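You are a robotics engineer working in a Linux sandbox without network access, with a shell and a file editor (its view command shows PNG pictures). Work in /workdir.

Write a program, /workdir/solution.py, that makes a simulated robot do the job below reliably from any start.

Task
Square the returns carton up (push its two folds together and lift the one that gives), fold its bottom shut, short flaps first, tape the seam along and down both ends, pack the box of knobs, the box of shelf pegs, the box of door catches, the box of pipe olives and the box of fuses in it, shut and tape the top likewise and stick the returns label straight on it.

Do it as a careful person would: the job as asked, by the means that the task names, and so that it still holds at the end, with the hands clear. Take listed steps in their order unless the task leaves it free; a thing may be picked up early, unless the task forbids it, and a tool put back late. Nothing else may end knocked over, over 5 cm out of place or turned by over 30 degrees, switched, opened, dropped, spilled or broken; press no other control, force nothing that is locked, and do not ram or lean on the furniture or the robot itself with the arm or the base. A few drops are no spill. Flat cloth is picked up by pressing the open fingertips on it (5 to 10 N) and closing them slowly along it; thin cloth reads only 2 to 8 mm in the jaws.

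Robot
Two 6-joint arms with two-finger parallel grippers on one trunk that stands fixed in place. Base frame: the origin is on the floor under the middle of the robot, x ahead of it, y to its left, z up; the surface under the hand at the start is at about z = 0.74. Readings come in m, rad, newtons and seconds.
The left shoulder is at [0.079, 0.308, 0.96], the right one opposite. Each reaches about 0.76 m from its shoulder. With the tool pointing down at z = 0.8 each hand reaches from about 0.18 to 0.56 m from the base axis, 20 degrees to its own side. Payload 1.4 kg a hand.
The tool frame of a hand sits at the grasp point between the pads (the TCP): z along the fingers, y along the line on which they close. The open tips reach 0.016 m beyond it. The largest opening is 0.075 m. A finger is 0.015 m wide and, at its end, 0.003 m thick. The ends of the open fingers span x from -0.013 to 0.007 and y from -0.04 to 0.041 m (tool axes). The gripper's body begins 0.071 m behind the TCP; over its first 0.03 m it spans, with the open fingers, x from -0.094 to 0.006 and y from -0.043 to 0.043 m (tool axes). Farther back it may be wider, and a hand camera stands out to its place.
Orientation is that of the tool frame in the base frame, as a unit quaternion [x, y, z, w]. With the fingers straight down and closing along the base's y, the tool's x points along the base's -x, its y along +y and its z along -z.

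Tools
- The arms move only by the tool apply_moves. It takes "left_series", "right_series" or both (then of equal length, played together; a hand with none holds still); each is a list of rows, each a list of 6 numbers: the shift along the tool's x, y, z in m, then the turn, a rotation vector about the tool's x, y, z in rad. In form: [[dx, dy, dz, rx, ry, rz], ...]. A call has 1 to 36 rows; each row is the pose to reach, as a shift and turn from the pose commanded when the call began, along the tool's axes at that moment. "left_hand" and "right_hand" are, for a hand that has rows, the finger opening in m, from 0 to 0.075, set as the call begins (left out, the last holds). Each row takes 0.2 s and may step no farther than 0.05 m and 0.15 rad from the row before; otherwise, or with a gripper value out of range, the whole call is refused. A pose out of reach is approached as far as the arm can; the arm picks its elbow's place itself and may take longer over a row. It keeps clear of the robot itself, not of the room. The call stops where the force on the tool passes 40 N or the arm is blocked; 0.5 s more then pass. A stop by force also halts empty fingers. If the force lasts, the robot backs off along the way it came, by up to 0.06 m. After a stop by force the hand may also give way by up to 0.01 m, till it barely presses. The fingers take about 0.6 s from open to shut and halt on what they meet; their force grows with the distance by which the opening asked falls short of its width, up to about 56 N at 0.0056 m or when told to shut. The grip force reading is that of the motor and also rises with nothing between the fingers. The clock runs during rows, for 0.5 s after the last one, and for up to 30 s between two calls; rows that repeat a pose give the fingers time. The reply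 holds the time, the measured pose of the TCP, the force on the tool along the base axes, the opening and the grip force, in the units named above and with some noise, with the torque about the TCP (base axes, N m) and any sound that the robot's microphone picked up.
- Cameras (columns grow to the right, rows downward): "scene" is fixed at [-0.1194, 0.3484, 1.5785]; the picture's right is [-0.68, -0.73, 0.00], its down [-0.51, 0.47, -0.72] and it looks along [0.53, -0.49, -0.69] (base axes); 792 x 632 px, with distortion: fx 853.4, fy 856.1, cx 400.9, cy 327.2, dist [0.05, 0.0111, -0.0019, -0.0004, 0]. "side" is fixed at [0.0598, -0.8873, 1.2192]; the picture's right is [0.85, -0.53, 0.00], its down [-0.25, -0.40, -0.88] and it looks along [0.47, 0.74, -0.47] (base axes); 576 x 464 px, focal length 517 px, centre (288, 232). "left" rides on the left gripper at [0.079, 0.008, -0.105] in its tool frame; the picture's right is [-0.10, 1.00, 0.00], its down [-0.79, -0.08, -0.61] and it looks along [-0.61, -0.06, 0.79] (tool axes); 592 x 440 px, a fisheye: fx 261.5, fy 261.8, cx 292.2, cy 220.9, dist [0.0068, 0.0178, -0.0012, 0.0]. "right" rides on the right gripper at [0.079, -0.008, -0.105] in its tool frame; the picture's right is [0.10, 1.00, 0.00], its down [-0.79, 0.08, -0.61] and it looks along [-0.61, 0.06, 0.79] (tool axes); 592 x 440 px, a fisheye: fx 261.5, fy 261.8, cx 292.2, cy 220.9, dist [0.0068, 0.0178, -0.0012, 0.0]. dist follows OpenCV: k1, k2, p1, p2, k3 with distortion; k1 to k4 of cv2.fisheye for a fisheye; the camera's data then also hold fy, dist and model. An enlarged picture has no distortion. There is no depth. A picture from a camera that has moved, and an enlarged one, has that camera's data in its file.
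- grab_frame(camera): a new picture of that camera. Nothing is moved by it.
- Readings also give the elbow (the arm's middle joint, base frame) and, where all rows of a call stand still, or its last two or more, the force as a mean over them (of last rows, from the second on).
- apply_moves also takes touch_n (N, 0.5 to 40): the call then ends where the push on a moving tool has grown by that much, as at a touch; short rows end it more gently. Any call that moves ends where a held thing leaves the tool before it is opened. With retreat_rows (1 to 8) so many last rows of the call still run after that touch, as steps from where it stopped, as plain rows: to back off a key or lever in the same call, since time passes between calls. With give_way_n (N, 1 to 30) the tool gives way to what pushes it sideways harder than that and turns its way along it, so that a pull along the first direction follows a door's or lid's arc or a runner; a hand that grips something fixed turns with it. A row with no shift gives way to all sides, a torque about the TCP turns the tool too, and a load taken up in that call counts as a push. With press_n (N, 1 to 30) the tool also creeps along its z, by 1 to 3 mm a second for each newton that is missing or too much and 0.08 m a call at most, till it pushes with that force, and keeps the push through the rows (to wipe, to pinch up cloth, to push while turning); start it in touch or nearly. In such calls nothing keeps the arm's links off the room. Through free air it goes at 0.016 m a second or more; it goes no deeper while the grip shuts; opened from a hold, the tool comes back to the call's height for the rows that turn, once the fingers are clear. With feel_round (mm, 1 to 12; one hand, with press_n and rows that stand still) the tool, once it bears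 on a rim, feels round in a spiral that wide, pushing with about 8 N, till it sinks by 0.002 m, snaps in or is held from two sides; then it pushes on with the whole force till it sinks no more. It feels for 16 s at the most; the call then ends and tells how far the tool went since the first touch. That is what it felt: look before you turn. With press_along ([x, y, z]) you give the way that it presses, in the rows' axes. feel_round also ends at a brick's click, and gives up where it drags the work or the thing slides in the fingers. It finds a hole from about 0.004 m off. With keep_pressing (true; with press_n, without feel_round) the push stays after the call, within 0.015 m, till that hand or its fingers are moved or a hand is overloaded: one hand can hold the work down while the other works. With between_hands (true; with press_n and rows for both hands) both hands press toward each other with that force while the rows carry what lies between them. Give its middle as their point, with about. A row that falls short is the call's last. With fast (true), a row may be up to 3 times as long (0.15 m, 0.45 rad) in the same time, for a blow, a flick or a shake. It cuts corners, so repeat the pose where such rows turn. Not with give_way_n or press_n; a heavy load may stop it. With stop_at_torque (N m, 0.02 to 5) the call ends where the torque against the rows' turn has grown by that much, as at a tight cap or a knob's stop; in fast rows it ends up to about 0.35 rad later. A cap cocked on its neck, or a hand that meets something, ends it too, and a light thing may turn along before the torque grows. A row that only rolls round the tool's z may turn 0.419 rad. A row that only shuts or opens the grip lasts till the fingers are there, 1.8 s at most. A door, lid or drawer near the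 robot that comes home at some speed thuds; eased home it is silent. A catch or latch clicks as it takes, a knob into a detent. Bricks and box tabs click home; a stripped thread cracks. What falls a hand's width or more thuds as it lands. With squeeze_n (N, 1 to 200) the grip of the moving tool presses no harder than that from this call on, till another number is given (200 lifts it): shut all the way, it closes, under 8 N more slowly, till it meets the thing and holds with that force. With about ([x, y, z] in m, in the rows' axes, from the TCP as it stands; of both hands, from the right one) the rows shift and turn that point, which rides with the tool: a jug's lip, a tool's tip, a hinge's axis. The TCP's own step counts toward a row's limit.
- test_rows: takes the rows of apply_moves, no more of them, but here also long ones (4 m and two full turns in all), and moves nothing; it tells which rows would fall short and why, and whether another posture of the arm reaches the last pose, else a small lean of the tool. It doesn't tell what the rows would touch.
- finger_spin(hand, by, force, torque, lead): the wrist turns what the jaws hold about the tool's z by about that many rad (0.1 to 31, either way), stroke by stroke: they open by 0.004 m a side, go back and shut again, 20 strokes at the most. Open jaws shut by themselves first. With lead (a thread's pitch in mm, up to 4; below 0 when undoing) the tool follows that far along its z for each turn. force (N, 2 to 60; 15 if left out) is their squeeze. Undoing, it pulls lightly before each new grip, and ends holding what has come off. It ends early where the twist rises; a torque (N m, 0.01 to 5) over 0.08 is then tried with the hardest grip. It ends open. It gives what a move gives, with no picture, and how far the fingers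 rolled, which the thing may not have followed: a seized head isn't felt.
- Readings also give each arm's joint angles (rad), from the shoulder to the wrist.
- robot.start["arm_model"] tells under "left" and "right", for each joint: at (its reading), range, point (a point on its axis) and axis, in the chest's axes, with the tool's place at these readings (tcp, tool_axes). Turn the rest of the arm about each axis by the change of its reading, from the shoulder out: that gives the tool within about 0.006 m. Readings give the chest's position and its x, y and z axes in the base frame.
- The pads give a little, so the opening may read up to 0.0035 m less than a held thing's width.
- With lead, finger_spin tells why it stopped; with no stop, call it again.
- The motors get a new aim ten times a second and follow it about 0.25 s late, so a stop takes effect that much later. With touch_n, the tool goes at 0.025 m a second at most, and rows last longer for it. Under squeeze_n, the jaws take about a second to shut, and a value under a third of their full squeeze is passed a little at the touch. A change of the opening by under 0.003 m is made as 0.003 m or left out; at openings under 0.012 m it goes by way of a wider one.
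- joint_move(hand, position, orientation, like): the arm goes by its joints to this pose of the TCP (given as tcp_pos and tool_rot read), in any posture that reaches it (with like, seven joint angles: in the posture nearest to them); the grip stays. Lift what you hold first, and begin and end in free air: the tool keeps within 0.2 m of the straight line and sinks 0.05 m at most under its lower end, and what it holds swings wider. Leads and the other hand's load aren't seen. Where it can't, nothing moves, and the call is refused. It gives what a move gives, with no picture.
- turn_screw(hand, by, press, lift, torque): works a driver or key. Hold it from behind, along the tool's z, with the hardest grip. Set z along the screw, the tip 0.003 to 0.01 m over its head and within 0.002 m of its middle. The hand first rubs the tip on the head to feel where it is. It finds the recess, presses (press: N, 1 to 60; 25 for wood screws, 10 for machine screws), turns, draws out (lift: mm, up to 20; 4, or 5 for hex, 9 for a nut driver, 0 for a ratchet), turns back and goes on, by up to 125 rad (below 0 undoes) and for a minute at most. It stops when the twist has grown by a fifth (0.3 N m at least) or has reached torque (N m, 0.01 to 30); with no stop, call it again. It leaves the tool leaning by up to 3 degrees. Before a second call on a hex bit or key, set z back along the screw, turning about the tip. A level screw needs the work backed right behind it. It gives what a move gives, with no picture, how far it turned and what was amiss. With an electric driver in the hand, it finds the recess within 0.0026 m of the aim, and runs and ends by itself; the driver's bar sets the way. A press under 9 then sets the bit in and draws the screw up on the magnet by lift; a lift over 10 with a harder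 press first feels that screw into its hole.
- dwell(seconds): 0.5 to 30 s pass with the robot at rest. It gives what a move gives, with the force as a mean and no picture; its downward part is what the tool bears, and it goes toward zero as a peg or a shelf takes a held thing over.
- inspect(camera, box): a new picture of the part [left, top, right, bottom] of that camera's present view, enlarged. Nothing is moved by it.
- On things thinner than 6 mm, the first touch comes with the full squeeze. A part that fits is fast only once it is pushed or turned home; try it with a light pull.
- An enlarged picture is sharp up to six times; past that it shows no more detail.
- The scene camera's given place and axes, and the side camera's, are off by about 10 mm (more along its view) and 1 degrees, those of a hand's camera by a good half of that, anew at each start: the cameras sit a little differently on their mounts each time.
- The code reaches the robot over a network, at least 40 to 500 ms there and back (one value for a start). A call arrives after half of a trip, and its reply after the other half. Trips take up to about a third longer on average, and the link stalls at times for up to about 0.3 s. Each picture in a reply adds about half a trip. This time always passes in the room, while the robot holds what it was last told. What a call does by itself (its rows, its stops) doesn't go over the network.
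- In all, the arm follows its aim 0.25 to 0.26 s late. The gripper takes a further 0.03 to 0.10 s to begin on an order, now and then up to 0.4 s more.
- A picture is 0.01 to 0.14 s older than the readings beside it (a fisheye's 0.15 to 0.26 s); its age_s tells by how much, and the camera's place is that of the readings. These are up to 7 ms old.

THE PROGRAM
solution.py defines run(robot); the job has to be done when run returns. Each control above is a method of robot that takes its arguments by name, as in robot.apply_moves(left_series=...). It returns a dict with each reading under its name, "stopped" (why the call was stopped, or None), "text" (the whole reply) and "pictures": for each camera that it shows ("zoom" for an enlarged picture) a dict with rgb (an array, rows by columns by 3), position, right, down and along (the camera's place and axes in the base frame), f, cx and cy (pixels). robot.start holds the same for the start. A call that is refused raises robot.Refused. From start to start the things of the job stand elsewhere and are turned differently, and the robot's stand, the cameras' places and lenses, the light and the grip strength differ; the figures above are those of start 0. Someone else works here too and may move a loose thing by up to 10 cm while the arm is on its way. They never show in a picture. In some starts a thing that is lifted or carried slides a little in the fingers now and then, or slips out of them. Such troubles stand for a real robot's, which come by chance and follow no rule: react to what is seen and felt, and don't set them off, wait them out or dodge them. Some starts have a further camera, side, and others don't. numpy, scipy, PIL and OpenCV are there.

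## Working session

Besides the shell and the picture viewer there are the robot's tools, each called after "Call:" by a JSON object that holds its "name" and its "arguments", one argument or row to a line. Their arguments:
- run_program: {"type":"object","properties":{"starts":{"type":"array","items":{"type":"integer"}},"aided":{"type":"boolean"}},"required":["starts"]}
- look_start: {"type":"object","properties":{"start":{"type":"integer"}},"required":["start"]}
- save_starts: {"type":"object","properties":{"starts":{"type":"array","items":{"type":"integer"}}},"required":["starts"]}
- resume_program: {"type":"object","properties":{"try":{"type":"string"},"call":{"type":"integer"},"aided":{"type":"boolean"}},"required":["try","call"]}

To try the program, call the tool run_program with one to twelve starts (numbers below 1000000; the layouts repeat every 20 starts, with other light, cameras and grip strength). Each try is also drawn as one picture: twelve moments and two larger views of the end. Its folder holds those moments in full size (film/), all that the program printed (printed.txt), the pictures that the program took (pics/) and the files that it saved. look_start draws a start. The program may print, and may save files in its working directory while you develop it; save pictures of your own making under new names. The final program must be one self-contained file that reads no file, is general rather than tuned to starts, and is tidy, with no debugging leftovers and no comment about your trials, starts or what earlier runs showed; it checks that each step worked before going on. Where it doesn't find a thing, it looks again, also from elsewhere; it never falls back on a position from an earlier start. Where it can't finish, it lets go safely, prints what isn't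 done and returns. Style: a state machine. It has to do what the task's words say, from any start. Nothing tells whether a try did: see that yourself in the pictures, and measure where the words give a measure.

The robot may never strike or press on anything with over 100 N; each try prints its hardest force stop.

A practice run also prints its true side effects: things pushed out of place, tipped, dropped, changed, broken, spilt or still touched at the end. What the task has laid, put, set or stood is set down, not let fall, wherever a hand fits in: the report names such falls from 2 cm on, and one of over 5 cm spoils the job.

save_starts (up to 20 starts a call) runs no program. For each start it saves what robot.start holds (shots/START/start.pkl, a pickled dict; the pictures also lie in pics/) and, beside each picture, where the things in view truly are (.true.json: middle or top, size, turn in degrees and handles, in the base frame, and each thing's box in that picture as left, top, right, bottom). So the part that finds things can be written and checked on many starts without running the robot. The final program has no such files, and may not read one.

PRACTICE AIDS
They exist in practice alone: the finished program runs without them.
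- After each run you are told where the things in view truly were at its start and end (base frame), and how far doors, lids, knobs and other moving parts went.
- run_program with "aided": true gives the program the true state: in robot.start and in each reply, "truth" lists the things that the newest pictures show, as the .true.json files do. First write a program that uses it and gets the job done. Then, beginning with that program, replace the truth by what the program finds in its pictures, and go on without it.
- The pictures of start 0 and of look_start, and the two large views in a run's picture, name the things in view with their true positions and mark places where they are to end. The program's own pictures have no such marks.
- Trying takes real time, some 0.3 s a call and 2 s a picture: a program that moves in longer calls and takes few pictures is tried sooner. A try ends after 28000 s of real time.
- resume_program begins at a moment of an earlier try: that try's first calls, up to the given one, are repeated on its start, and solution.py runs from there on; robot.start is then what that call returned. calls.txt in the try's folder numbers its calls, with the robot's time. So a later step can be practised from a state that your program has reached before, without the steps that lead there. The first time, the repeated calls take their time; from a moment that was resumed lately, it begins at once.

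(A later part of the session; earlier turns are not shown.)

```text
truly, parts that move: returns carton left bottom flap turns from 90 (shut) to 0 (open) degrees: 0 at the start, 0 to 143 on the way, 87.9 at the end; returns carton front bottom flap turns from 90 (shut) to 0 (open) degrees: 0 at the start, -3.2 to 90.3 on the way, 50.2 at the end; returns carton left wall turns from 90 (shut) to 0 (open) degrees: 2 at the start, 2 to 135 on the way, 89.2 at the end; returns carton back bottom flap turns from 90 (shut) to 0 (open) degrees: 0 at the start, -3 to 90.3 on the way, 51.1 at the end; returns carton left top flap turns from 90 (shut) to 0 (open) degrees: 0 at the start, 0 to 0 on the way, -0 at the end; returns carton back wall turns from 90 (shut) to 0 (open) degrees: 178 at the start, 45 to 178 on the way, 90.8 at the end; returns carton front top flap turns from 90 (shut) to 0 (open) degrees: 0 at the start, 0 to 1.4 on the way, 0.8 at the end; returns carton right bottom flap turns from 90 (shut) to 0 (open) degrees: -0 at the start, -0.8 to 163.3 on the way, 95.9 at the end

start 459: the program ran to its end; ended at 358 s after 286 calls; force stops 0; side effects: none; picture: runs/095_start459/film.png
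truly, at the start (base frame, m): returns carton middle [0.519, -0.197, 0.742], turned -108.0 degrees; box of knobs middle [0.544, -0.003, 0.758], turned -155.0 degrees; returns carton inside top [0.477, -0.183, 0.828], turned -108.0 degrees; box of shelf pegs middle [0.347, 0.222, 0.755], turned -9.0 degrees; box of door catches middle [0.342, -0.003, 0.757], turned 87.0 degrees; box of pipe olives middle [0.671, -0.034, 0.756], turned -147.0 degrees; box of fuses middle [0.458, 0.146, 0.754], turned 73.0 degrees; returns label middle [0.61, 0.13, 0.815], turned -66.0 degrees; returns carton front bottom flap middle [0.43, -0.169, 0.742], turned to 0.0 degrees (shut 90.0, open 0.0); returns carton left bottom flap middle [0.444, -0.136, 0.749], turned to 0.0 degrees (shut 90.0, open 0.0); returns carton back bottom flap middle [0.379, -0.331, 0.752], turned to 0.0 degrees (shut 90.0, open 0.0); returns carton right bottom flap middle [0.372, -0.365, 0.745], turned to -0.0 degrees (shut 90.0, open 0.0); returns carton left wall middle [0.53, -0.163, 0.749], turned to 2.0 degrees (shut 90.0, open 0.0); returns carton back wall middle [0.468, -0.359, 0.752], turned to 178.0 degrees (shut 90.0, open 0.0); returns carton right wall middle [0.458, -0.393, 0.745], turned to 2.0 degrees (shut 90.0, open 0.0); returns carton left top flap middle [0.616, -0.19, 0.749], turned to 0.0 degrees (shut 90.0, open 0.0)
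truly, at the end (base frame, m): returns carton middle [0.339, -0.204, 0.876], turned -49.0 degrees; box of knobs middle [0.354, 0.107, 0.758], turned 150.0 degrees; returns carton inside top [0.405, -0.147, 0.921], turned -49.0 degrees; box of shelf pegs middle [0.347, 0.222, 0.755], turned -9.0 degrees; box of door catches middle [0.333, -0.591, 0.757], turned 0.0 degrees; box of pipe olives middle [0.316, 0.03, 0.756], turned -90.0 degrees; box of fuses middle [0.458, 0.146, 0.754], turned 73.0 degrees; returns label middle [0.61, 0.13, 0.815], turned -66.0 degrees; returns carton front bottom flap middle [0.364, -0.182, 0.955], turned to 50.0 degrees (shut 90.0, open 0.0); returns carton left bottom flap middle [0.354, -0.091, 0.922], turned to 91.9 degrees (shut 90.0, open 0.0); returns carton back bottom flap middle [0.449, -0.117, 0.955], turned to 50.6 degrees (shut 90.0, open 0.0); returns carton left wall middle [0.327, -0.058, 0.876], turned to 87.7 degrees (shut 90.0, open 0.0); returns carton right bottom flap middle [0.46, -0.208, 0.921], turned to 92.6 degrees (shut 90.0, open 0.0); returns carton back wall middle [0.475, -0.095, 0.876], turned to 92.3 degrees (shut 90.0, open 0.0); returns carton right wall middle [0.487, -0.242, 0.876], turned to 87.7 degrees (shut 90.0, open 0.0); returns carton front top flap middle [0.34, -0.204, 0.783], turned to 1.2 degrees (shut 90.0, open 0.0)
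truly, parts that move: returns carton front bottom flap turns from 90 (shut) to 0 (open) degrees: 0 at the start, -8.1 to 90.3 on the way, 50 at the end; returns carton left bottom flap turns from 90 (shut) to 0 (open) degrees: 0 at the start, 0 to 151.6 on the way, 91.9 at the end; returns carton back bottom flap turns from 90 (shut) to 0 (open) degrees: 0 at the start, -4.1 to 90.3 on the way, 50.6 at the end; returns carton right bottom flap turns from 90 (shut) to 0 (open) degrees: -0 at the start, -1.8 to 157.9 on the way, 92.6 at the end; returns carton left wall turns from 90 (shut) to 0 (open) degrees: 2 at the start, 2 to 135 on the way, 87.7 at the end; returns carton back wall turns from 90 (shut) to 0 (open) degrees: 178 at the start, 45 to 178 on the way, 92.3 at the end; returns carton right wall turns from 90 (shut) to 0 (open) degrees: 2 at the start, 2 to 135 on the way, 87.7 at the end; returns carton left top flap turns from 90 (shut) to 0 (open) degrees: 0 at the start, 0 to 0 on the way, -0 at the end

start 534: the program ran to its end; ended at 345 s after 304 calls; force stops 0; side effects: none; picture: runs/095_start534/film.png
truly, at the start (base frame, m): returns carton middle [0.525, -0.245, 0.742], turned -90.0 degrees; box of knobs middle [0.392, -0.064, 0.758], turned 102.0 degrees; returns carton inside top [0.48, -0.245, 0.828], turned -90.0 degrees; box of shelf pegs middle [0.48, 0.031, 0.755], turned -96.0 degrees; box of door catches middle [0.405, 0.15, 0.757], turned -128.0 degrees; box of pipe olives middle [0.543, 0.146, 0.756], turned -153.0 degrees; box of fuses middle [0.723, -0.115, 0.754], turned 86.0 degrees; returns label middle [0.63, 0.055, 0.815], turned -90.0 degrees; returns carton front bottom flap middle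 [0.431, -0.245, 0.742], turned to 0.0 degrees (shut 90.0, open 0.0); returns carton back bottom flap middle [0.431, -0.415, 0.752], turned to 0.0 degrees (shut 90.0, open 0.0); returns carton left bottom flap middle [0.435, -0.21, 0.749], turned to 0.0 degrees (shut 90.0, open 0.0); returns carton right bottom flap middle [0.435, -0.45, 0.745], turned to -0.0 degrees (shut 90.0, open 0.0); returns carton back wall middle [0.525, -0.415, 0.752], turned to 178.0 degrees (shut 90.0, open 0.0); returns carton left wall middle [0.525, -0.21, 0.749], turned to 2.0 degrees (shut 90.0, open 0.0); returns carton right wall middle [0.525, -0.45, 0.745], turned to 2.0 degrees (shut 90.0, open 0.0); returns carton front top flap middle [0.619, -0.245, 0.742], turned to 0.0 degrees (shut 90.0, open 0.0)
truly, at the end (base frame, m): returns carton middle [0.357, -0.186, 0.876], turned -49.0 degrees; box of knobs middle [0.641, 0.203, 0.758], turned 150.0 degrees; returns carton inside top [0.422, -0.129, 0.921], turned -49.0 degrees; box of shelf pegs middle [0.375, -0.839, 0.755], turned 119.0 degrees; box of door catches middle [0.405, 0.15, 0.757], turned -128.0 degrees; box of pipe olives middle [0.543, 0.146, 0.756], turned -153.0 degrees; box of fuses middle [0.485, 0.106, 0.754], turned 148.0 degrees; returns label middle [0.63, 0.055, 0.815], turned -90.0 degrees; returns carton front bottom flap middle [0.382, -0.164, 0.955], turned to 49.8 degrees (shut 90.0, open 0.0); returns carton right bottom flap middle [0.476, -0.189, 0.924], turned to 88.5 degrees (shut 90.0, open 0.0); returns carton left bottom flap middle [0.372, -0.072, 0.924], turned to 88.5 degrees (shut 90.0, open 0.0); returns carton back bottom flap middle [0.466, -0.097, 0.955], turned to 50.2 degrees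 (shut 90.0, open 0.0); returns carton left wall middle [0.344, -0.038, 0.876], turned to 88.4 degrees (shut 90.0, open 0.0); returns carton right wall middle [0.504, -0.222, 0.876], turned to 88.4 degrees (shut 90.0, open 0.0); returns carton front top flap middle [0.358, -0.185, 0.783], turned to 0.8 degrees (shut 90.0, open 0.0); returns carton back wall middle [0.491, -0.075, 0.876], turned to 91.6 degrees (shut 90.0, open 0.0)
truly, parts that move: returns carton front bottom flap turns from 90 (shut) to 0 (open) degrees: 0 at the start, -10.2 to 90.3 on the way, 49.8 at the end; returns carton back bottom flap turns from 90 (shut) to 0 (open) degrees: 0 at the start, -5 to 90.3 on the way, 50.2 at the end; returns carton left bottom flap turns from 90 (shut) to 0 (open) degrees: 0 at the start, -0.1 to 142.7 on the way, 88.5 at the end; returns carton right bottom flap turns from 90 (shut) to 0 (open) degrees: -0 at the start, -0.5 to 144.9 on the way, 88.5 at the end; returns carton back wall turns from 90 (shut) to 0 (open) degrees: 178 at the start, 45 to 178 on the way, 91.6 at the end; returns carton left wall turns from 90 (shut) to 0 (open) degrees: 2 at the start, 2 to 135 on the way, 88.4 at the end; returns carton right wall turns from 90 (shut) to 0 (open) degrees: 2 at the start, 2 to 135 on the way, 88.4 at the end; returns carton front top flap turns from 90 (shut) to 0 (open) degrees: 0 at the start, 0 to 1.5 on the way, 0.8 at the end
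While trying to make room for the carton: the fuses isn't where it was thought to be.

start 600: the program ran to its end; ended at 315 s after 255 calls; force stops 0; side effects: none; picture: runs/095_start600/film.png
truly, at the start (base frame, m): returns carton middle [0.429, -0.235, 0.742], turned -83.0 degrees; box of knobs middle [0.407, -0.046, 0.758], turned 76.0 degrees; returns carton inside top [0.385, -0.24, 0.828], turned -83.0 degrees; box of shelf pegs middle [0.35, 0.102, 0.755], turned 19.0 degrees; box of door catches middle [0.514, 0.089, 0.757], turned -113.0 degrees; box of pipe olives middle [0.516, -0.035, 0.756], turned -37.0 degrees; box of fuses middle [0.399, 0.252, 0.754], turned -30.0 degrees; returns label middle [0.654, 0.06, 0.815], turned -97.0 degrees; returns carton left bottom flap middle [0.335, -0.211, 0.749], turned to 0.0 degrees (shut 90.0, open 0.0); returns carton front bottom flap middle [0.336, -0.246, 0.742], turned to 0.0 degrees (shut 90.0, open 0.0); returns carton left wall middle [0.425, -0.2, 0.749], turned to 2.0 degrees (shut 90.0, open 0.0); returns carton left top flap middle [0.514, -0.189, 0.749], turned to 0.0 degrees (shut 90.0, open 0.0); returns carton front top flap middle [0.522, -0.223, 0.742], turned to 0.0 degrees (shut 90.0, open 0.0); returns carton back bottom flap middle [0.357, -0.415, 0.752], turned to 0.0 degrees (shut 90.0, open 0.0); returns carton back wall middle [0.45, -0.403, 0.752], turned to 178.0 degrees (shut 90.0, open 0.0); returns carton right bottom flap middle [0.365, -0.449, 0.745], turned to -0.0 degrees (shut 90.0, open 0.0)
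truly, at the end (base frame, m): returns carton middle [0.429, -0.235, 0.742], turned -83.0 degrees; box of knobs middle [0.407, -0.046, 0.758], turned 76.0 degrees; returns carton inside top [0.385, -0.24, 0.828], turned -83.0 degrees; box of shelf pegs middle [0.35, 0.102, 0.755], turned 19.0 degrees; box of door catches middle [0.514, 0.089, 0.757], turned -113.0 degrees; box of pipe olives middle [0.516, -0.035, 0.756], turned -37.0 degrees; box of fuses middle [0.399, 0.252, 0.754], turned -30.0 degrees; returns label middle [0.654, 0.06, 0.815], turned -97.0 degrees; red tape gun middle [0.517, -0.661, 0.769], turned 3.0 degrees; returns carton right wall middle [0.454, -0.439, 0.745], turned to 2.0 degrees (shut 90.0, open 0.0); returns carton right bottom flap middle [0.365, -0.449, 0.745], turned to -0.0 degrees (shut 90.0, open 0.0); returns carton back wall middle [0.45, -0.403, 0.752], turned to 178.0 degrees (shut 90.0, open 0.0); returns carton right top flap middle [0.543, -0.427, 0.745], turned to -0.0 degrees (shut 90.0, open 0.0); returns carton back bottom flap middle [0.357, -0.415, 0.752], turned to 0.0 degrees (shut 90.0, open 0.0); returns carton back top flap middle [0.543, -0.392, 0.752], turned to 0.0 degrees (shut 90.0, open 0.0); label feeder middle [0.68, 0.057, 0.777], turned -97.0 degrees
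truly, parts that move: returns carton left bottom flap turns from 90 (shut) to 0 (open) degrees: 0 at the start, 0 to 0 on the way, 0 at the end; returns carton front bottom flap turns from 90 (shut) to 0 (open) degrees: 0 at the start, 0 to 0 on the way, 0 at the end; returns carton left wall turns from 90 (shut) to 0 (open) degrees: 2 at the start, 2 to 2 on the way, 2 at the end; returns carton left top flap turns from 90 (shut) to 0 (open) degrees: 0 at the start, 0 to 0 on the way, 0 at the end; returns carton front top flap turns from 90 (shut) to 0 (open) degrees: 0 at the start, 0 to 0 on the way, 0 at the end; returns carton back bottom flap turns from 90 (shut) to 0 (open) degrees: 0 at the start, 0 to 0 on the way, 0 at the end; returns carton back wall turns from 90 (shut) to 0 (open) degrees: 178 at the start, 178 to 178 on the way, 178 at the end; returns carton right bottom flap turns from 90 (shut) to 0 (open) degrees: -0 at the start, -0 to -0 on the way, -0 at the end

start 603: the program ran to its end; ended at 225 s after 197 calls; force stops 0; side effects: none; picture: runs/095_start603/film.png
truly, at the start (base frame, m): returns carton middle [0.408, -0.199, 0.742], turned -70.0 degrees; box of knobs middle [0.345, 0.019, 0.758], turned 7.0 degrees; returns carton inside top [0.367, -0.214, 0.828], turned -70.0 degrees; box of shelf pegs middle [0.455, 0.074, 0.755], turned 13.0 degrees; box of door catches middle [0.402, 0.175, 0.757], turned -140.0 degrees; box of pipe olives middle [0.479, 0.0, 0.756], turned 5.0 degrees; box of fuses middle [0.591, -0.034, 0.754], turned -157.0 degrees; returns label middle [0.589, 0.101, 0.815], turned -53.0 degrees; returns carton left bottom flap middle [0.312, -0.197, 0.749], turned to 0.0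 degrees (shut 90.0, open 0.0); returns carton front bottom flap middle [0.32, -0.231, 0.742], turned to 0.0 degrees (shut 90.0, open 0.0); returns carton left wall middle [0.396, -0.166, 0.749], turned to 2.0 degrees (shut 90.0, open 0.0); returns carton left top flap middle [0.481, -0.135, 0.749], turned to 0.0 degrees (shut 90.0, open 0.0); returns carton front top flap middle [0.497, -0.166, 0.742], turned to 0.0 degrees (shut 90.0, open 0.0); returns carton back bottom flap middle [0.379, -0.391, 0.752], turned to 0.0 degrees (shut 90.0, open 0.0); returns carton back wall middle [0.467, -0.358, 0.752], turned to 178.0 degrees (shut 90.0, open 0.0); returns carton right bottom flap middle [0.395, -0.422, 0.745], turned to -0.0 degrees (shut 90.0, open 0.0)
truly, at the end (base frame, m): box of knobs middle [0.345, 0.019, 0.758], turned 7.0 degrees; returns carton inside top [0.367, -0.211, 0.828], turned -71.0 degrees; box of shelf pegs middle [0.455, 0.074, 0.755], turned 13.0 degrees; box of door catches middle [0.402, 0.175, 0.757], turned -140.0 degrees; box of pipe olives middle [0.479, 0.0, 0.756], turned 5.0 degrees; box of fuses middle [0.591, -0.034, 0.754], turned -157.0 degrees; returns label middle [0.589, 0.101, 0.815], turned -53.0 degrees; red tape gun middle [0.476, -0.629, 0.769], turned 21.0 degrees; returns carton right bottom flap middle [0.391, -0.419, 0.745], turned to -0.0 degrees (shut 90.0, open 0.0); returns carton back bottom flap middle [0.376, -0.387, 0.752], turned to 0.0 degrees (shut 90.0, open 0.0); returns carton right wall middle [0.476, -0.39, 0.745], turned to 2.0 degrees (shut 90.0, open 0.0); returns carton back wall middle [0.465, -0.357, 0.752], turned to 178.0 degrees (shut 90.0, open 0.0); returns carton right top flap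 middle [0.561, -0.361, 0.745], turned to -0.0 degrees (shut 90.0, open 0.0); label feeder middle [0.609, 0.117, 0.777], turned -53.0 degrees; returns carton back top flap middle [0.553, -0.326, 0.752], turned to 0.0 degrees (shut 90.0, open 0.0); returns carton left top flap middle [0.483, -0.134, 0.749], turned to 0.0 degrees (shut 90.0, open 0.0)
truly, parts that move: returns carton left bottom flap turns from 90 (shut) to 0 (open) degrees: 0 at the start, 0 to 0 on the way, 0 at the end; returns carton front bottom flap turns from 90 (shut) to 0 (open) degrees: 0 at the start, 0 to 0 on the way, 0 at the end; returns carton left wall turns from 90 (shut) to 0 (open) degrees: 2 at the start, 2 to 2 on the way, 2 at the end; returns carton left top flap turns from 90 (shut) to 0 (open) degrees: 0 at the start, 0 to 0 on the way, 0 at the end; returns carton front top flap turns from 90 (shut) to 0 (open) degrees: 0 at the start, 0 to 0 on the way, 0 at the end; returns carton back bottom flap turns from 90 (shut) to 0 (open) degrees: 0 at the start, 0 to 0 on the way, 0 at the end; returns carton back wall turns from 90 (shut) to 0 (open) degrees: 178 at the start, 178 to 178 on the way, 178 at the end; returns carton right bottom flap turns from 90 (shut) to 0 (open) degrees: -0 at the start, -0 to -0 on the way, -0 at the end

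start 605: the program crashed; ended at 447 s after 427 calls; force stops 0; side effects: none; picture: runs/095_start605/film.png
truly, at the start (base frame, m): returns carton middle [0.425, -0.195, 0.742], turned -90.0 degrees; box of knobs middle [0.269, 0.078, 0.758], turned -95.0 degrees; returns carton inside top [0.38, -0.195, 0.828], turned -90.0 degrees; box of shelf pegs middle [0.381, 0.075, 0.755], turned -163.0 degrees; box of door catches middle [0.388, 0.18, 0.757], turned 10.0 degrees; box of pipe olives middle [0.635, -0.014, 0.756], turned 130.0 degrees; box of fuses middle [0.55, -0.007, 0.754], turned 2.0 degrees; returns label middle [0.53, 0.105, 0.815], turned -90.0 degrees; returns carton left bottom flap middle [0.335, -0.16, 0.749], turned to 0.0 degrees (shut 90.0, open 0.0); returns carton front bottom flap middle [0.331, -0.195, 0.742], turned to 0.0 degrees (shut 90.0, open 0.0); returns carton left wall middle [0.425, -0.16, 0.749], turned to 2.0 degrees (shut 90.0, open 0.0); returns carton back bottom flap middle [0.331, -0.365, 0.752], turned to 0.0 degrees (shut 90.0, open 0.0); returns carton back wall middle [0.425, -0.365, 0.752], turned to 178.0 degrees (shut 90.0, open 0.0); returns carton left top flap middle [0.515, -0.16, 0.749], turned to 0.0 degrees (shut 90.0, open 0.0); returns carton front top flap middle [0.519, -0.195, 0.742], turned to 0.0 degrees (shut 90.0, open 0.0); returns carton right bottom flap middle [0.335, -0.4, 0.745], turned to -0.0 degrees (shut 90.0, open 0.0)
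truly, at the end (base frame, m): returns carton middle [0.425, -0.195, 0.742], turned -90.0 degrees; box of knobs middle [0.269, 0.078, 0.758], turned -95.0 degrees; returns carton inside top [0.38, -0.195, 0.828], turned -90.0 degrees; box of shelf pegs middle [0.381, 0.075, 0.755], turned -163.0 degrees; box of door catches middle [0.388, 0.18, 0.757], turned 10.0 degrees; box of pipe olives middle [0.635, -0.014, 0.756], turned 130.0 degrees; box of fuses middle [0.55, -0.007, 0.754], turned 2.0 degrees; returns label middle [0.53, 0.105, 0.815], turned -90.0 degrees; red tape gun middle [0.592, -0.743, 0.769], turned -137.0 degrees; label feeder middle [0.556, 0.105, 0.777], turned -90.0 degrees; returns carton left bottom flap middle [0.335, -0.16, 0.749], turned to 0.0 degrees (shut 90.0, open 0.0); returns carton left wall middle [0.425, -0.16, 0.749], turned to 2.0 degrees (shut 90.0, open 0.0); returns carton front bottom flap middle [0.331, -0.195, 0.742], turned to 0.0 degrees (shut 90.0, open 0.0); returns carton left top flap middle [0.515, -0.16, 0.749], turned to 0.0 degrees (shut 90.0, open 0.0); returns carton right wall middle [0.425, -0.4, 0.745], turned to 2.0 degrees (shut 90.0, open 0.0); returns carton right top flap middle [0.515, -0.4, 0.745], turned to -0.0 degrees (shut 90.0, open 0.0)
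truly, parts that move: returns carton left bottom flap turns from 90 (shut) to 0 (open) degrees: 0 at the start, 0 to 0 on the way, 0 at the end; returns carton front bottom flap turns from 90 (shut) to 0 (open) degrees: 0 at the start, 0 to 0 on the way, 0 at the end; returns carton left wall turns from 90 (shut) to 0 (open) degrees: 2 at the start, 2 to 2 on the way, 2 at the end; returns carton back bottom flap turns from 90 (shut) to 0 (open) degrees: 0 at the start, 0 to 0 on the way, 0 at the end; returns carton back wall turns from 90 (shut) to 0 (open) degrees: 178 at the start, 178 to 178 on the way, 178 at the end; returns carton left top flap turns from 90 (shut) to 0 (open) degrees: 0 at the start, 0 to 0 on the way, 0 at the end; returns carton front top flap turns from 90 (shut) to 0 (open) degrees: 0 at the start, 0 to 0 on the way, 0 at the end; returns carton right bottom flap turns from 90 (shut) to 0 (open) degrees: -0 at the start, -0 to -0 on the way, -0 at the end
While backing off: stopped in row 1 (right hand): the arm was blocked.
While backing off: stopped in row 6 (right hand): the arm was blocked.
While backing off: stopped in row 1 (right hand): the arm was blocked.
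While backing off: stopped in row 6 (right hand): the arm was blocked.
While backing off: stopped in row 6 (right hand): the arm was blocked.
Traceback (most recent call last):
  File "solution.py", line 3744, in run
    try: (EXPERIMENT or Job.run)(job)
         ~~~~~~~~~~~~~~~~~~~~~~~^^^^^
  File "solution.py", line 3773, in turn_test
    self.stow_gun()
    ~~~~~~~~~~~~~^^
  File "solution.py", line 3122, in stow_gun
    self.shift_gun(places, -0.6 * far)
    ~~~~~~~~~~~~~~^^^^^^^^^^^^^^^^^^^^
  File "solution.py", line 3035, in shift_gun
    self.grasp("right", GUN, grips[i, 0], HANDLE_OPENING, squeeze=18 if dragged else None)
    ~~~~~~~~~~^^^^^^^^^^^^^^^^^^^^^^^^^^^^^^^^^^^^^^^^^^^^^^^^^^^^^^^^^^^^^^^^^^^^^^^^^^^^
  File "solution.py", line 1816, in grasp
    if not self.confirm(name, hand) or arm.linkage.inverse(over(place(), vec(0.04, 0)))[1].min() < 0:
           ~~~~~~~~~~~~^^^^^^^^^^^^
  File "solution.py", line 1804, in confirm
    self.find(name)
    ~~~~~~~~~^^^^^^
  File "solution.py", line 2295, in find
    super().find(name)
    ~~~~~~~~~~~~^^^^^^
  File "solution.py", line 1793, in find
    raise Trouble(f"the {name} can't be found")
<run_path>.Trouble: the tape gun can't be found

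start 608: the program ran to its end; ended at 242 s after 217 calls; force stops 0; side effects: none; picture: runs/095_start608/film.png
truly, at the start (base frame, m): returns carton middle [0.531, -0.146, 0.742], turned -89.0 degrees; box of knobs middle [0.345, -0.139, 0.758], turned -49.0 degrees; returns carton inside top [0.486, -0.146, 0.828], turned -89.0 degrees; box of shelf pegs middle [0.346, 0.013, 0.755], turned -14.0 degrees; box of door catches middle [0.372, 0.133, 0.757], turned 95.0 degrees; box of pipe olives middle [0.453, 0.036, 0.756], turned -56.0 degrees; box of fuses middle [0.475, 0.164, 0.754], turned 127.0 degrees; returns label middle [0.621, 0.092, 0.815], turned -123.0 degrees; returns carton left bottom flap middle [0.441, -0.112, 0.749], turned to 0.0 degrees (shut 90.0, open 0.0); returns carton front bottom flap middle [0.437, -0.147, 0.742], turned to 0.0 degrees (shut 90.0, open 0.0); returns carton back bottom flap middle [0.439, -0.317, 0.752], turned to 0.0 degrees (shut 90.0, open 0.0); returns carton left wall middle [0.531, -0.111, 0.749], turned to 2.0 degrees (shut 90.0, open 0.0); returns carton right bottom flap middle [0.443, -0.352, 0.745], turned to -0.0 degrees (shut 90.0, open 0.0); returns carton back wall middle [0.533, -0.316, 0.752], turned to 178.0 degrees (shut 90.0, open 0.0); returns carton left top flap middle [0.621, -0.11, 0.749], turned to 0.0 degrees (shut 90.0, open 0.0); returns carton right wall middle [0.533, -0.351, 0.745], turned to 2.0 degrees (shut 90.0, open 0.0)
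truly, at the end (base frame, m): returns carton middle [0.538, -0.142, 0.742], turned -93.0 degrees; box of knobs middle [0.345, -0.139, 0.758], turned -49.0 degrees; returns carton inside top [0.493, -0.14, 0.828], turned -93.0 degrees; box of shelf pegs middle [0.346, 0.013, 0.755], turned -14.0 degrees; box of door catches middle [0.372, 0.133, 0.757], turned 95.0 degrees; box of pipe olives middle [0.453, 0.036, 0.756], turned -56.0 degrees; box of fuses middle [0.475, 0.164, 0.754], turned 127.0 degrees; returns label middle [0.621, 0.092, 0.815], turned -123.0 degrees; red tape gun middle [0.551, -0.574, 0.769], turned -13.0 degrees; returns carton right wall middle [0.529, -0.347, 0.745], turned to 2.0 degrees (shut 90.0, open 0.0); returns carton right bottom flap middle [0.439, -0.343, 0.745], turned to -0.0 degrees (shut 90.0, open 0.0); returns carton right top flap middle [0.618, -0.351, 0.745], turned to -0.0 degrees (shut 90.0, open 0.0); returns carton back wall middle [0.53, -0.312, 0.752], turned to 178.0 degrees (shut 90.0, open 0.0); returns carton back bottom flap middle [0.436, -0.308, 0.752], turned to 0.0 degrees (shut 90.0, open 0.0); returns carton back top flap middle [0.624, -0.316, 0.752], turned to 0.1 degrees (shut 90.0, open 0.0); returns carton left bottom flap middle [0.449, -0.103, 0.749], turned to 0.0 degrees (shut 90.0, open 0.0)
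truly, parts that move: returns carton left bottom flap turns from 90 (shut) to 0 (open) degrees: 0 at the start, 0 to 0 on the way, 0 at the end; returns carton front bottom flap turns from 90 (shut) to 0 (open) degrees: 0 at the start, 0 to 0 on the way, -0 at the end; returns carton back bottom flap turns from 90 (shut) to 0 (open) degrees: 0 at the start, 0 to 0 on the way, 0 at the end; returns carton left wall turns from 90 (shut) to 0 (open) degrees: 2 at the start, 2 to 2 on the way, 2 at the end; returns carton right bottom flap turns from 90 (shut) to 0 (open) degrees: -0 at the start, -0 to -0 on the way, -0 at the end; returns carton back wall turns from 90 (shut) to 0 (open) degrees: 178 at the start, 178 to 178 on the way, 178 at the end; returns carton left top flap turns from 90 (shut) to 0 (open) degrees: 0 at the start, 0 to 0 on the way, 0 at the end; returns carton right wall turns from 90 (shut) to 0 (open) degrees: 2 at the start, 2 to 2 on the way, 2 at the end

start 610: the program ran to its end; ended at 365 s after 276 calls; force stops 0; side effects: none; picture: runs/095_start610/film.png
truly, at the start (base frame, m): returns carton middle [0.425, -0.195, 0.742], turned -90.0 degrees; box of knobs middle [0.285, 0.142, 0.758], turned -66.0 degrees; returns carton inside top [0.38, -0.195, 0.828], turned -90.0 degrees; box of shelf pegs middle [0.41, 0.079, 0.755], turned -4.0 degrees; box of door catches middle [0.398, 0.206, 0.757], turned 108.0 degrees; box of pipe olives middle [0.445, -0.005, 0.756], turned -5.0 degrees; box of fuses middle [0.608, -0.047, 0.754], turned 23.0 degrees; returns label middle [0.53, 0.105, 0.815], turned -90.0 degrees; returns carton left bottom flap middle [0.335, -0.16, 0.749], turned to 0.0 degrees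 (shut 90.0, open 0.0); returns carton front bottom flap middle [0.331, -0.195, 0.742], turned to 0.0 degrees (shut 90.0, open 0.0); returns carton left wall middle [0.425, -0.16, 0.749], turned to 2.0 degrees (shut 90.0, open 0.0); returns carton back bottom flap middle [0.331, -0.365, 0.752], turned to 0.0 degrees (shut 90.0, open 0.0); returns carton back wall middle [0.425, -0.365, 0.752], turned to 178.0 degrees (shut 90.0, open 0.0); returns carton left top flap middle [0.515, -0.16, 0.749], turned to 0.0 degrees (shut 90.0, open 0.0); returns carton front top flap middle [0.519, -0.195, 0.742], turned to 0.0 degrees (shut 90.0, open 0.0); returns carton right bottom flap middle [0.335, -0.4, 0.745], turned to -0.0 degrees (shut 90.0, open 0.0)
truly, at the end (base frame, m): returns carton middle [0.425, -0.195, 0.742], turned -90.0 degrees; box of knobs middle [0.285, 0.142, 0.758], turned -66.0 degrees; returns carton inside top [0.38, -0.195, 0.828], turned -90.0 degrees; box of shelf pegs middle [0.41, 0.079, 0.755], turned -4.0 degrees; box of door catches middle [0.398, 0.206, 0.757], turned 108.0 degrees; box of pipe olives middle [0.445, -0.005, 0.756], turned -5.0 degrees; box of fuses middle [0.608, -0.047, 0.754], turned 23.0 degrees; returns label middle [0.53, 0.105, 0.815], turned -90.0 degrees; red tape gun middle [0.455, -0.616, 0.769], turned 10.0 degrees; returns carton right wall middle [0.425, -0.4, 0.745], turned to 2.0 degrees (shut 90.0, open 0.0); returns carton right bottom flap middle [0.335, -0.4, 0.745], turned to -0.0 degrees (shut 90.0, open 0.0); label feeder middle [0.556, 0.105, 0.777], turned -90.0 degrees; returns carton right top flap middle [0.515, -0.4, 0.745], turned to -0.0 degrees (shut 90.0, open 0.0); returns carton back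 wall middle [0.425, -0.365, 0.752], turned to 178.0 degrees (shut 90.0, open 0.0); returns carton back bottom flap middle [0.331, -0.365, 0.752], turned to 0.0 degrees (shut 90.0, open 0.0); returns carton back top flap middle [0.519, -0.365, 0.752], turned to 0.0 degrees (shut 90.0, open 0.0)
truly, parts that move: returns carton left bottom flap turns from 90 (shut) to 0 (open) degrees: 0 at the start, 0 to 0 on the way, 0 at the end; returns carton front bottom flap turns from 90 (shut) to 0 (open) degrees: 0 at the start, 0 to 0 on the way, 0 at the end; returns carton left wall turns from 90 (shut) to 0 (open) degrees: 2 at the start, 2 to 2 on the way, 2 at the end; returns carton back bottom flap turns from 90 (shut) to 0 (open) degrees: 0 at the start, 0 to 0 on the way, 0 at the end; returns carton back wall turns from 90 (shut) to 0 (open) degrees: 178 at the start, 178 to 178 on the way, 178 at the end; returns carton left top flap turns from 90 (shut) to 0 (open) degrees: 0 at the start, 0 to 0 on the way, 0 at the end; returns carton front top flap turns from 90 (shut) to 0 (open) degrees: 0 at the start, 0 to 0 on the way, 0 at the end; returns carton right bottom flap turns from 90 (shut) to 0 (open) degrees: -0 at the start, -0 to -0 on the way, -0 at the end

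start 632: the program crashed; ended at 385 s after 449 calls; force stops 0; side effects: none; picture: runs/095_start632/film.png
truly, at the start (base frame, m): returns carton middle [0.483, -0.29, 0.742], turned -94.0 degrees; box of knobs middle [0.518, -0.107, 0.758], turned 167.0 degrees; returns carton inside top [0.438, -0.287, 0.828], turned -94.0 degrees; box of shelf pegs middle [0.39, 0.078, 0.755], turned 121.0 degrees; box of door catches middle [0.533, -0.005, 0.757], turned -25.0 degrees; box of pipe olives middle [0.422, -0.016, 0.756], turned -56.0 degrees; box of fuses middle [0.711, -0.163, 0.754], turned -100.0 degrees; returns label middle [0.658, 0.033, 0.815], turned -68.0 degrees; returns carton left bottom flap middle [0.395, -0.249, 0.749], turned to 0.0 degrees (shut 90.0, open 0.0); returns carton front bottom flap middle [0.389, -0.284, 0.742], turned to 0.0 degrees (shut 90.0, open 0.0); returns carton back bottom flap middle [0.378, -0.453, 0.752], turned to 0.0 degrees (shut 90.0, open 0.0); returns carton left wall middle [0.485, -0.255, 0.749], turned to 2.0 degrees (shut 90.0, open 0.0); returns carton right bottom flap middle [0.38, -0.488, 0.745], turned to -0.0 degrees (shut 90.0, open 0.0); returns carton back wall middle [0.472, -0.459, 0.752], turned to 178.0 degrees (shut 90.0, open 0.0); returns carton left top flap middle [0.575, -0.261, 0.749], turned to 0.0 degrees (shut 90.0, open 0.0); returns carton right wall middle [0.469, -0.494, 0.745], turned to 2.0 degrees (shut 90.0, open 0.0)
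truly, at the end (base frame, m): returns carton middle [0.483, -0.29, 0.742], turned -94.0 degrees; box of knobs middle [0.518, -0.107, 0.758], turned 167.0 degrees; returns carton inside top [0.438, -0.287, 0.828], turned -94.0 degrees; box of shelf pegs middle [0.39, 0.078, 0.755], turned 121.0 degrees; box of door catches middle [0.533, -0.005, 0.757], turned -25.0 degrees; box of pipe olives middle [0.422, -0.016, 0.756], turned -56.0 degrees; box of fuses middle [0.711, -0.163, 0.754], turned -100.0 degrees; returns label middle [0.658, 0.033, 0.815], turned -68.0 degrees; returns carton right top flap middle [0.559, -0.5, 0.745], turned to -0.0 degrees (shut 90.0, open 0.0); returns carton back top flap middle [0.565, -0.465, 0.752], turned to 0.0 degrees (shut 90.0, open 0.0); returns carton right wall middle [0.469, -0.494, 0.745], turned to 2.0 degrees (shut 90.0, open 0.0); returns carton back wall middle [0.472, -0.459, 0.752], turned to 178.0 degrees (shut 90.0, open 0.0); red tape gun middle [0.604, -0.831, 0.786], turned -19.0 degrees; carton leaflet middle [0.868, -0.499, 0.873], turned -94.0 degrees; returns carton right bottom flap middle [0.38, -0.488, 0.745], turned to -0.0 degrees (shut 90.0, open 0.0); returns carton back bottom flap middle [0.378, -0.453, 0.752], turned to 0.0 degrees (shut 90.0, open 0.0)
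truly, parts that move: returns carton left bottom flap turns from 90 (shut) to 0 (open) degrees: 0 at the start, 0 to 0 on the way, 0 at the end; returns carton front bottom flap turns from 90 (shut) to 0 (open) degrees: 0 at the start, 0 to 0 on the way, 0 at the end; returns carton back bottom flap turns from 90 (shut) to 0 (open) degrees: 0 at the start, 0 to 0 on the way, 0 at the end; returns carton left wall turns from 90 (shut) to 0 (open) degrees: 2 at the start, 2 to 2 on the way, 2 at the end; returns carton right bottom flap turns from 90 (shut) to 0 (open) degrees: -0 at the start, -0 to -0 on the way, -0 at the end; returns carton back wall turns from 90 (shut) to 0 (open) degrees: 178 at the start, 178 to 178 on the way, 178 at the end; returns carton left top flap turns from 90 (shut) to 0 (open) degrees: 0 at the start, 0 to 0 on the way, 0 at the end; returns carton right wall turns from 90 (shut) to 0 (open) degrees: 2 at the start, 2 to 2 on the way, 2 at the end
While backing off: stopped in row 2 (right hand): the arm was blocked.
While backing off: the tape gun can't be found.
Traceback (most recent call last):
  File "solution.py", line 3744, in run
    try: (EXPERIMENT or Job.run)(job)
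         ~~~~~~~~~~~~~~~~~~~~~~~^^^^^
  File "solution.py", line 3773, in turn_test
    self.stow_gun()
    ~~~~~~~~~~~~~^^
  File "solution.py", line 3122, in stow_gun
    self.shift_gun(places, -0.6 * far)
    ~~~~~~~~~~~~~~^^^^^^^^^^^^^^^^^^^^
  File "solution.py", line 3035, in shift_gun
    self.grasp("right", GUN, grips[i, 0], HANDLE_OPENING, squeeze=18 if dragged else None)
    ~~~~~~~~~~^^^^^^^^^^^^^^^^^^^^^^^^^^^^^^^^^^^^^^^^^^^^^^^^^^^^^^^^^^^^^^^^^^^^^^^^^^^^
  File "solution.py", line 1816, in grasp
    if not self.confirm(name, hand) or arm.linkage.inverse(over(place(), vec(0.04, 0)))[1].min() < 0:
           ~~~~~~~~~~~~^^^^^^^^^^^^
  File "solution.py", line 1804, in confirm
    self.find(name)
    ~~~~~~~~~^^^^^^
  File "solution.py", line 2295, in find
    super().find(name)
    ~~~~~~~~~~~~^^^^^^
  File "solution.py", line 1793, in find
    raise Trouble(f"the {name} can't be found")
<run_path>.Trouble: the tape gun can't be found

start 636: the program ran to its end; ended at 331 s after 235 calls; force stops 0; side effects: none; picture: runs/095_start636/film.png
truly, at the start (base frame, m): returns carton middle [0.515, -0.216, 0.742], turned -103.0 degrees; box of knobs middle [0.422, 0.018, 0.758], turned -36.0 degrees; returns carton inside top [0.472, -0.206, 0.828], turned -103.0 degrees; box of shelf pegs middle [0.294, 0.18, 0.755], turned 54.0 degrees; box of door catches middle [0.384, 0.164, 0.757], turned 68.0 degrees; box of pipe olives middle [0.327, 0.005, 0.756], turned 114.0 degrees; box of fuses middle [0.588, -0.029, 0.754], turned -154.0 degrees; returns label middle [0.578, 0.118, 0.815], turned -76.0 degrees; returns carton front bottom flap middle [0.424, -0.195, 0.742], turned to 0.0 degrees (shut 90.0, open 0.0);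 returns carton left bottom flap middle [0.436, -0.161, 0.749], turned to 0.0 degrees (shut 90.0, open 0.0); returns carton back bottom flap middle [0.386, -0.36, 0.752], turned to 0.0 degrees (shut 90.0, open 0.0); returns carton right bottom flap middle [0.381, -0.395, 0.745], turned to -0.0 degrees (shut 90.0, open 0.0); returns carton left wall middle [0.523, -0.182, 0.749], turned to 2.0 degrees (shut 90.0, open 0.0); returns carton back wall middle [0.477, -0.381, 0.752], turned to 178.0 degrees (shut 90.0, open 0.0); returns carton right wall middle [0.469, -0.416, 0.745], turned to 2.0 degrees (shut 90.0, open 0.0); returns carton front top flap middle [0.607, -0.237, 0.742], turned to 0.0 degrees (shut 90.0, open 0.0)
truly, at the end (base frame, m): returns carton middle [0.515, -0.216, 0.742], turned -103.0 degrees; box of knobs middle [0.422, 0.018, 0.758], turned -36.0 degrees; returns carton inside top [0.472, -0.206, 0.828], turned -103.0 degrees; box of shelf pegs middle [0.294, 0.18, 0.755], turned 54.0 degrees; box of door catches middle [0.384, 0.164, 0.757], turned 68.0 degrees; box of pipe olives middle [0.327, 0.005, 0.756], turned 114.0 degrees; box of fuses middle [0.588, -0.029, 0.754], turned -154.0 degrees; returns label middle [0.578, 0.118, 0.815], turned -76.0 degrees; red tape gun middle [0.442, -0.63, 0.769], turned 3.0 degrees; returns carton right bottom flap middle [0.381, -0.395, 0.745], turned to -0.0 degrees (shut 90.0, open 0.0); returns carton right wall middle [0.469, -0.416, 0.745], turned to 2.0 degrees (shut 90.0, open 0.0); returns carton right top flap middle [0.557, -0.436, 0.745], turned to -0.0 degrees (shut 90.0, open 0.0); returns carton back wall middle [0.477, -0.381, 0.752], turned to 178.0 degrees (shut 90.0, open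 0.0); returns carton back bottom flap middle [0.386, -0.36, 0.752], turned to 0.0 degrees (shut 90.0, open 0.0); label feeder middle [0.603, 0.124, 0.777], turned -76.0 degrees; returns carton back top flap middle [0.568, -0.403, 0.752], turned to 0.0 degrees (shut 90.0, open 0.0)
truly, parts that move: returns carton front bottom flap turns from 90 (shut) to 0 (open) degrees: 0 at the start, 0 to 0 on the way, 0 at the end; returns carton left bottom flap turns from 90 (shut) to 0 (open) degrees: 0 at the start, 0 to 0 on the way, 0 at the end; returns carton back bottom flap turns from 90 (shut) to 0 (open) degrees: 0 at the start, 0 to 0 on the way, 0 at the end; returns carton right bottom flap turns from 90 (shut) to 0 (open) degrees: -0 at the start, -0 to -0 on the way, -0 at the end; returns carton left wall turns from 90 (shut) to 0 (open) degrees: 2 at the start, 2 to 2 on the way, 2 at the end; returns carton back wall turns from 90 (shut) to 0 (open) degrees: 178 at the start, 178 to 178 on the way, 178 at the end; returns carton right wall turns from 90 (shut) to 0 (open) degrees: 2 at the start, 2 to 2 on the way, 2 at the end; returns carton front top flap turns from 90 (shut) to 0 (open) degrees: 0 at the start, 0 to 0 on the way, 0 at the end
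```

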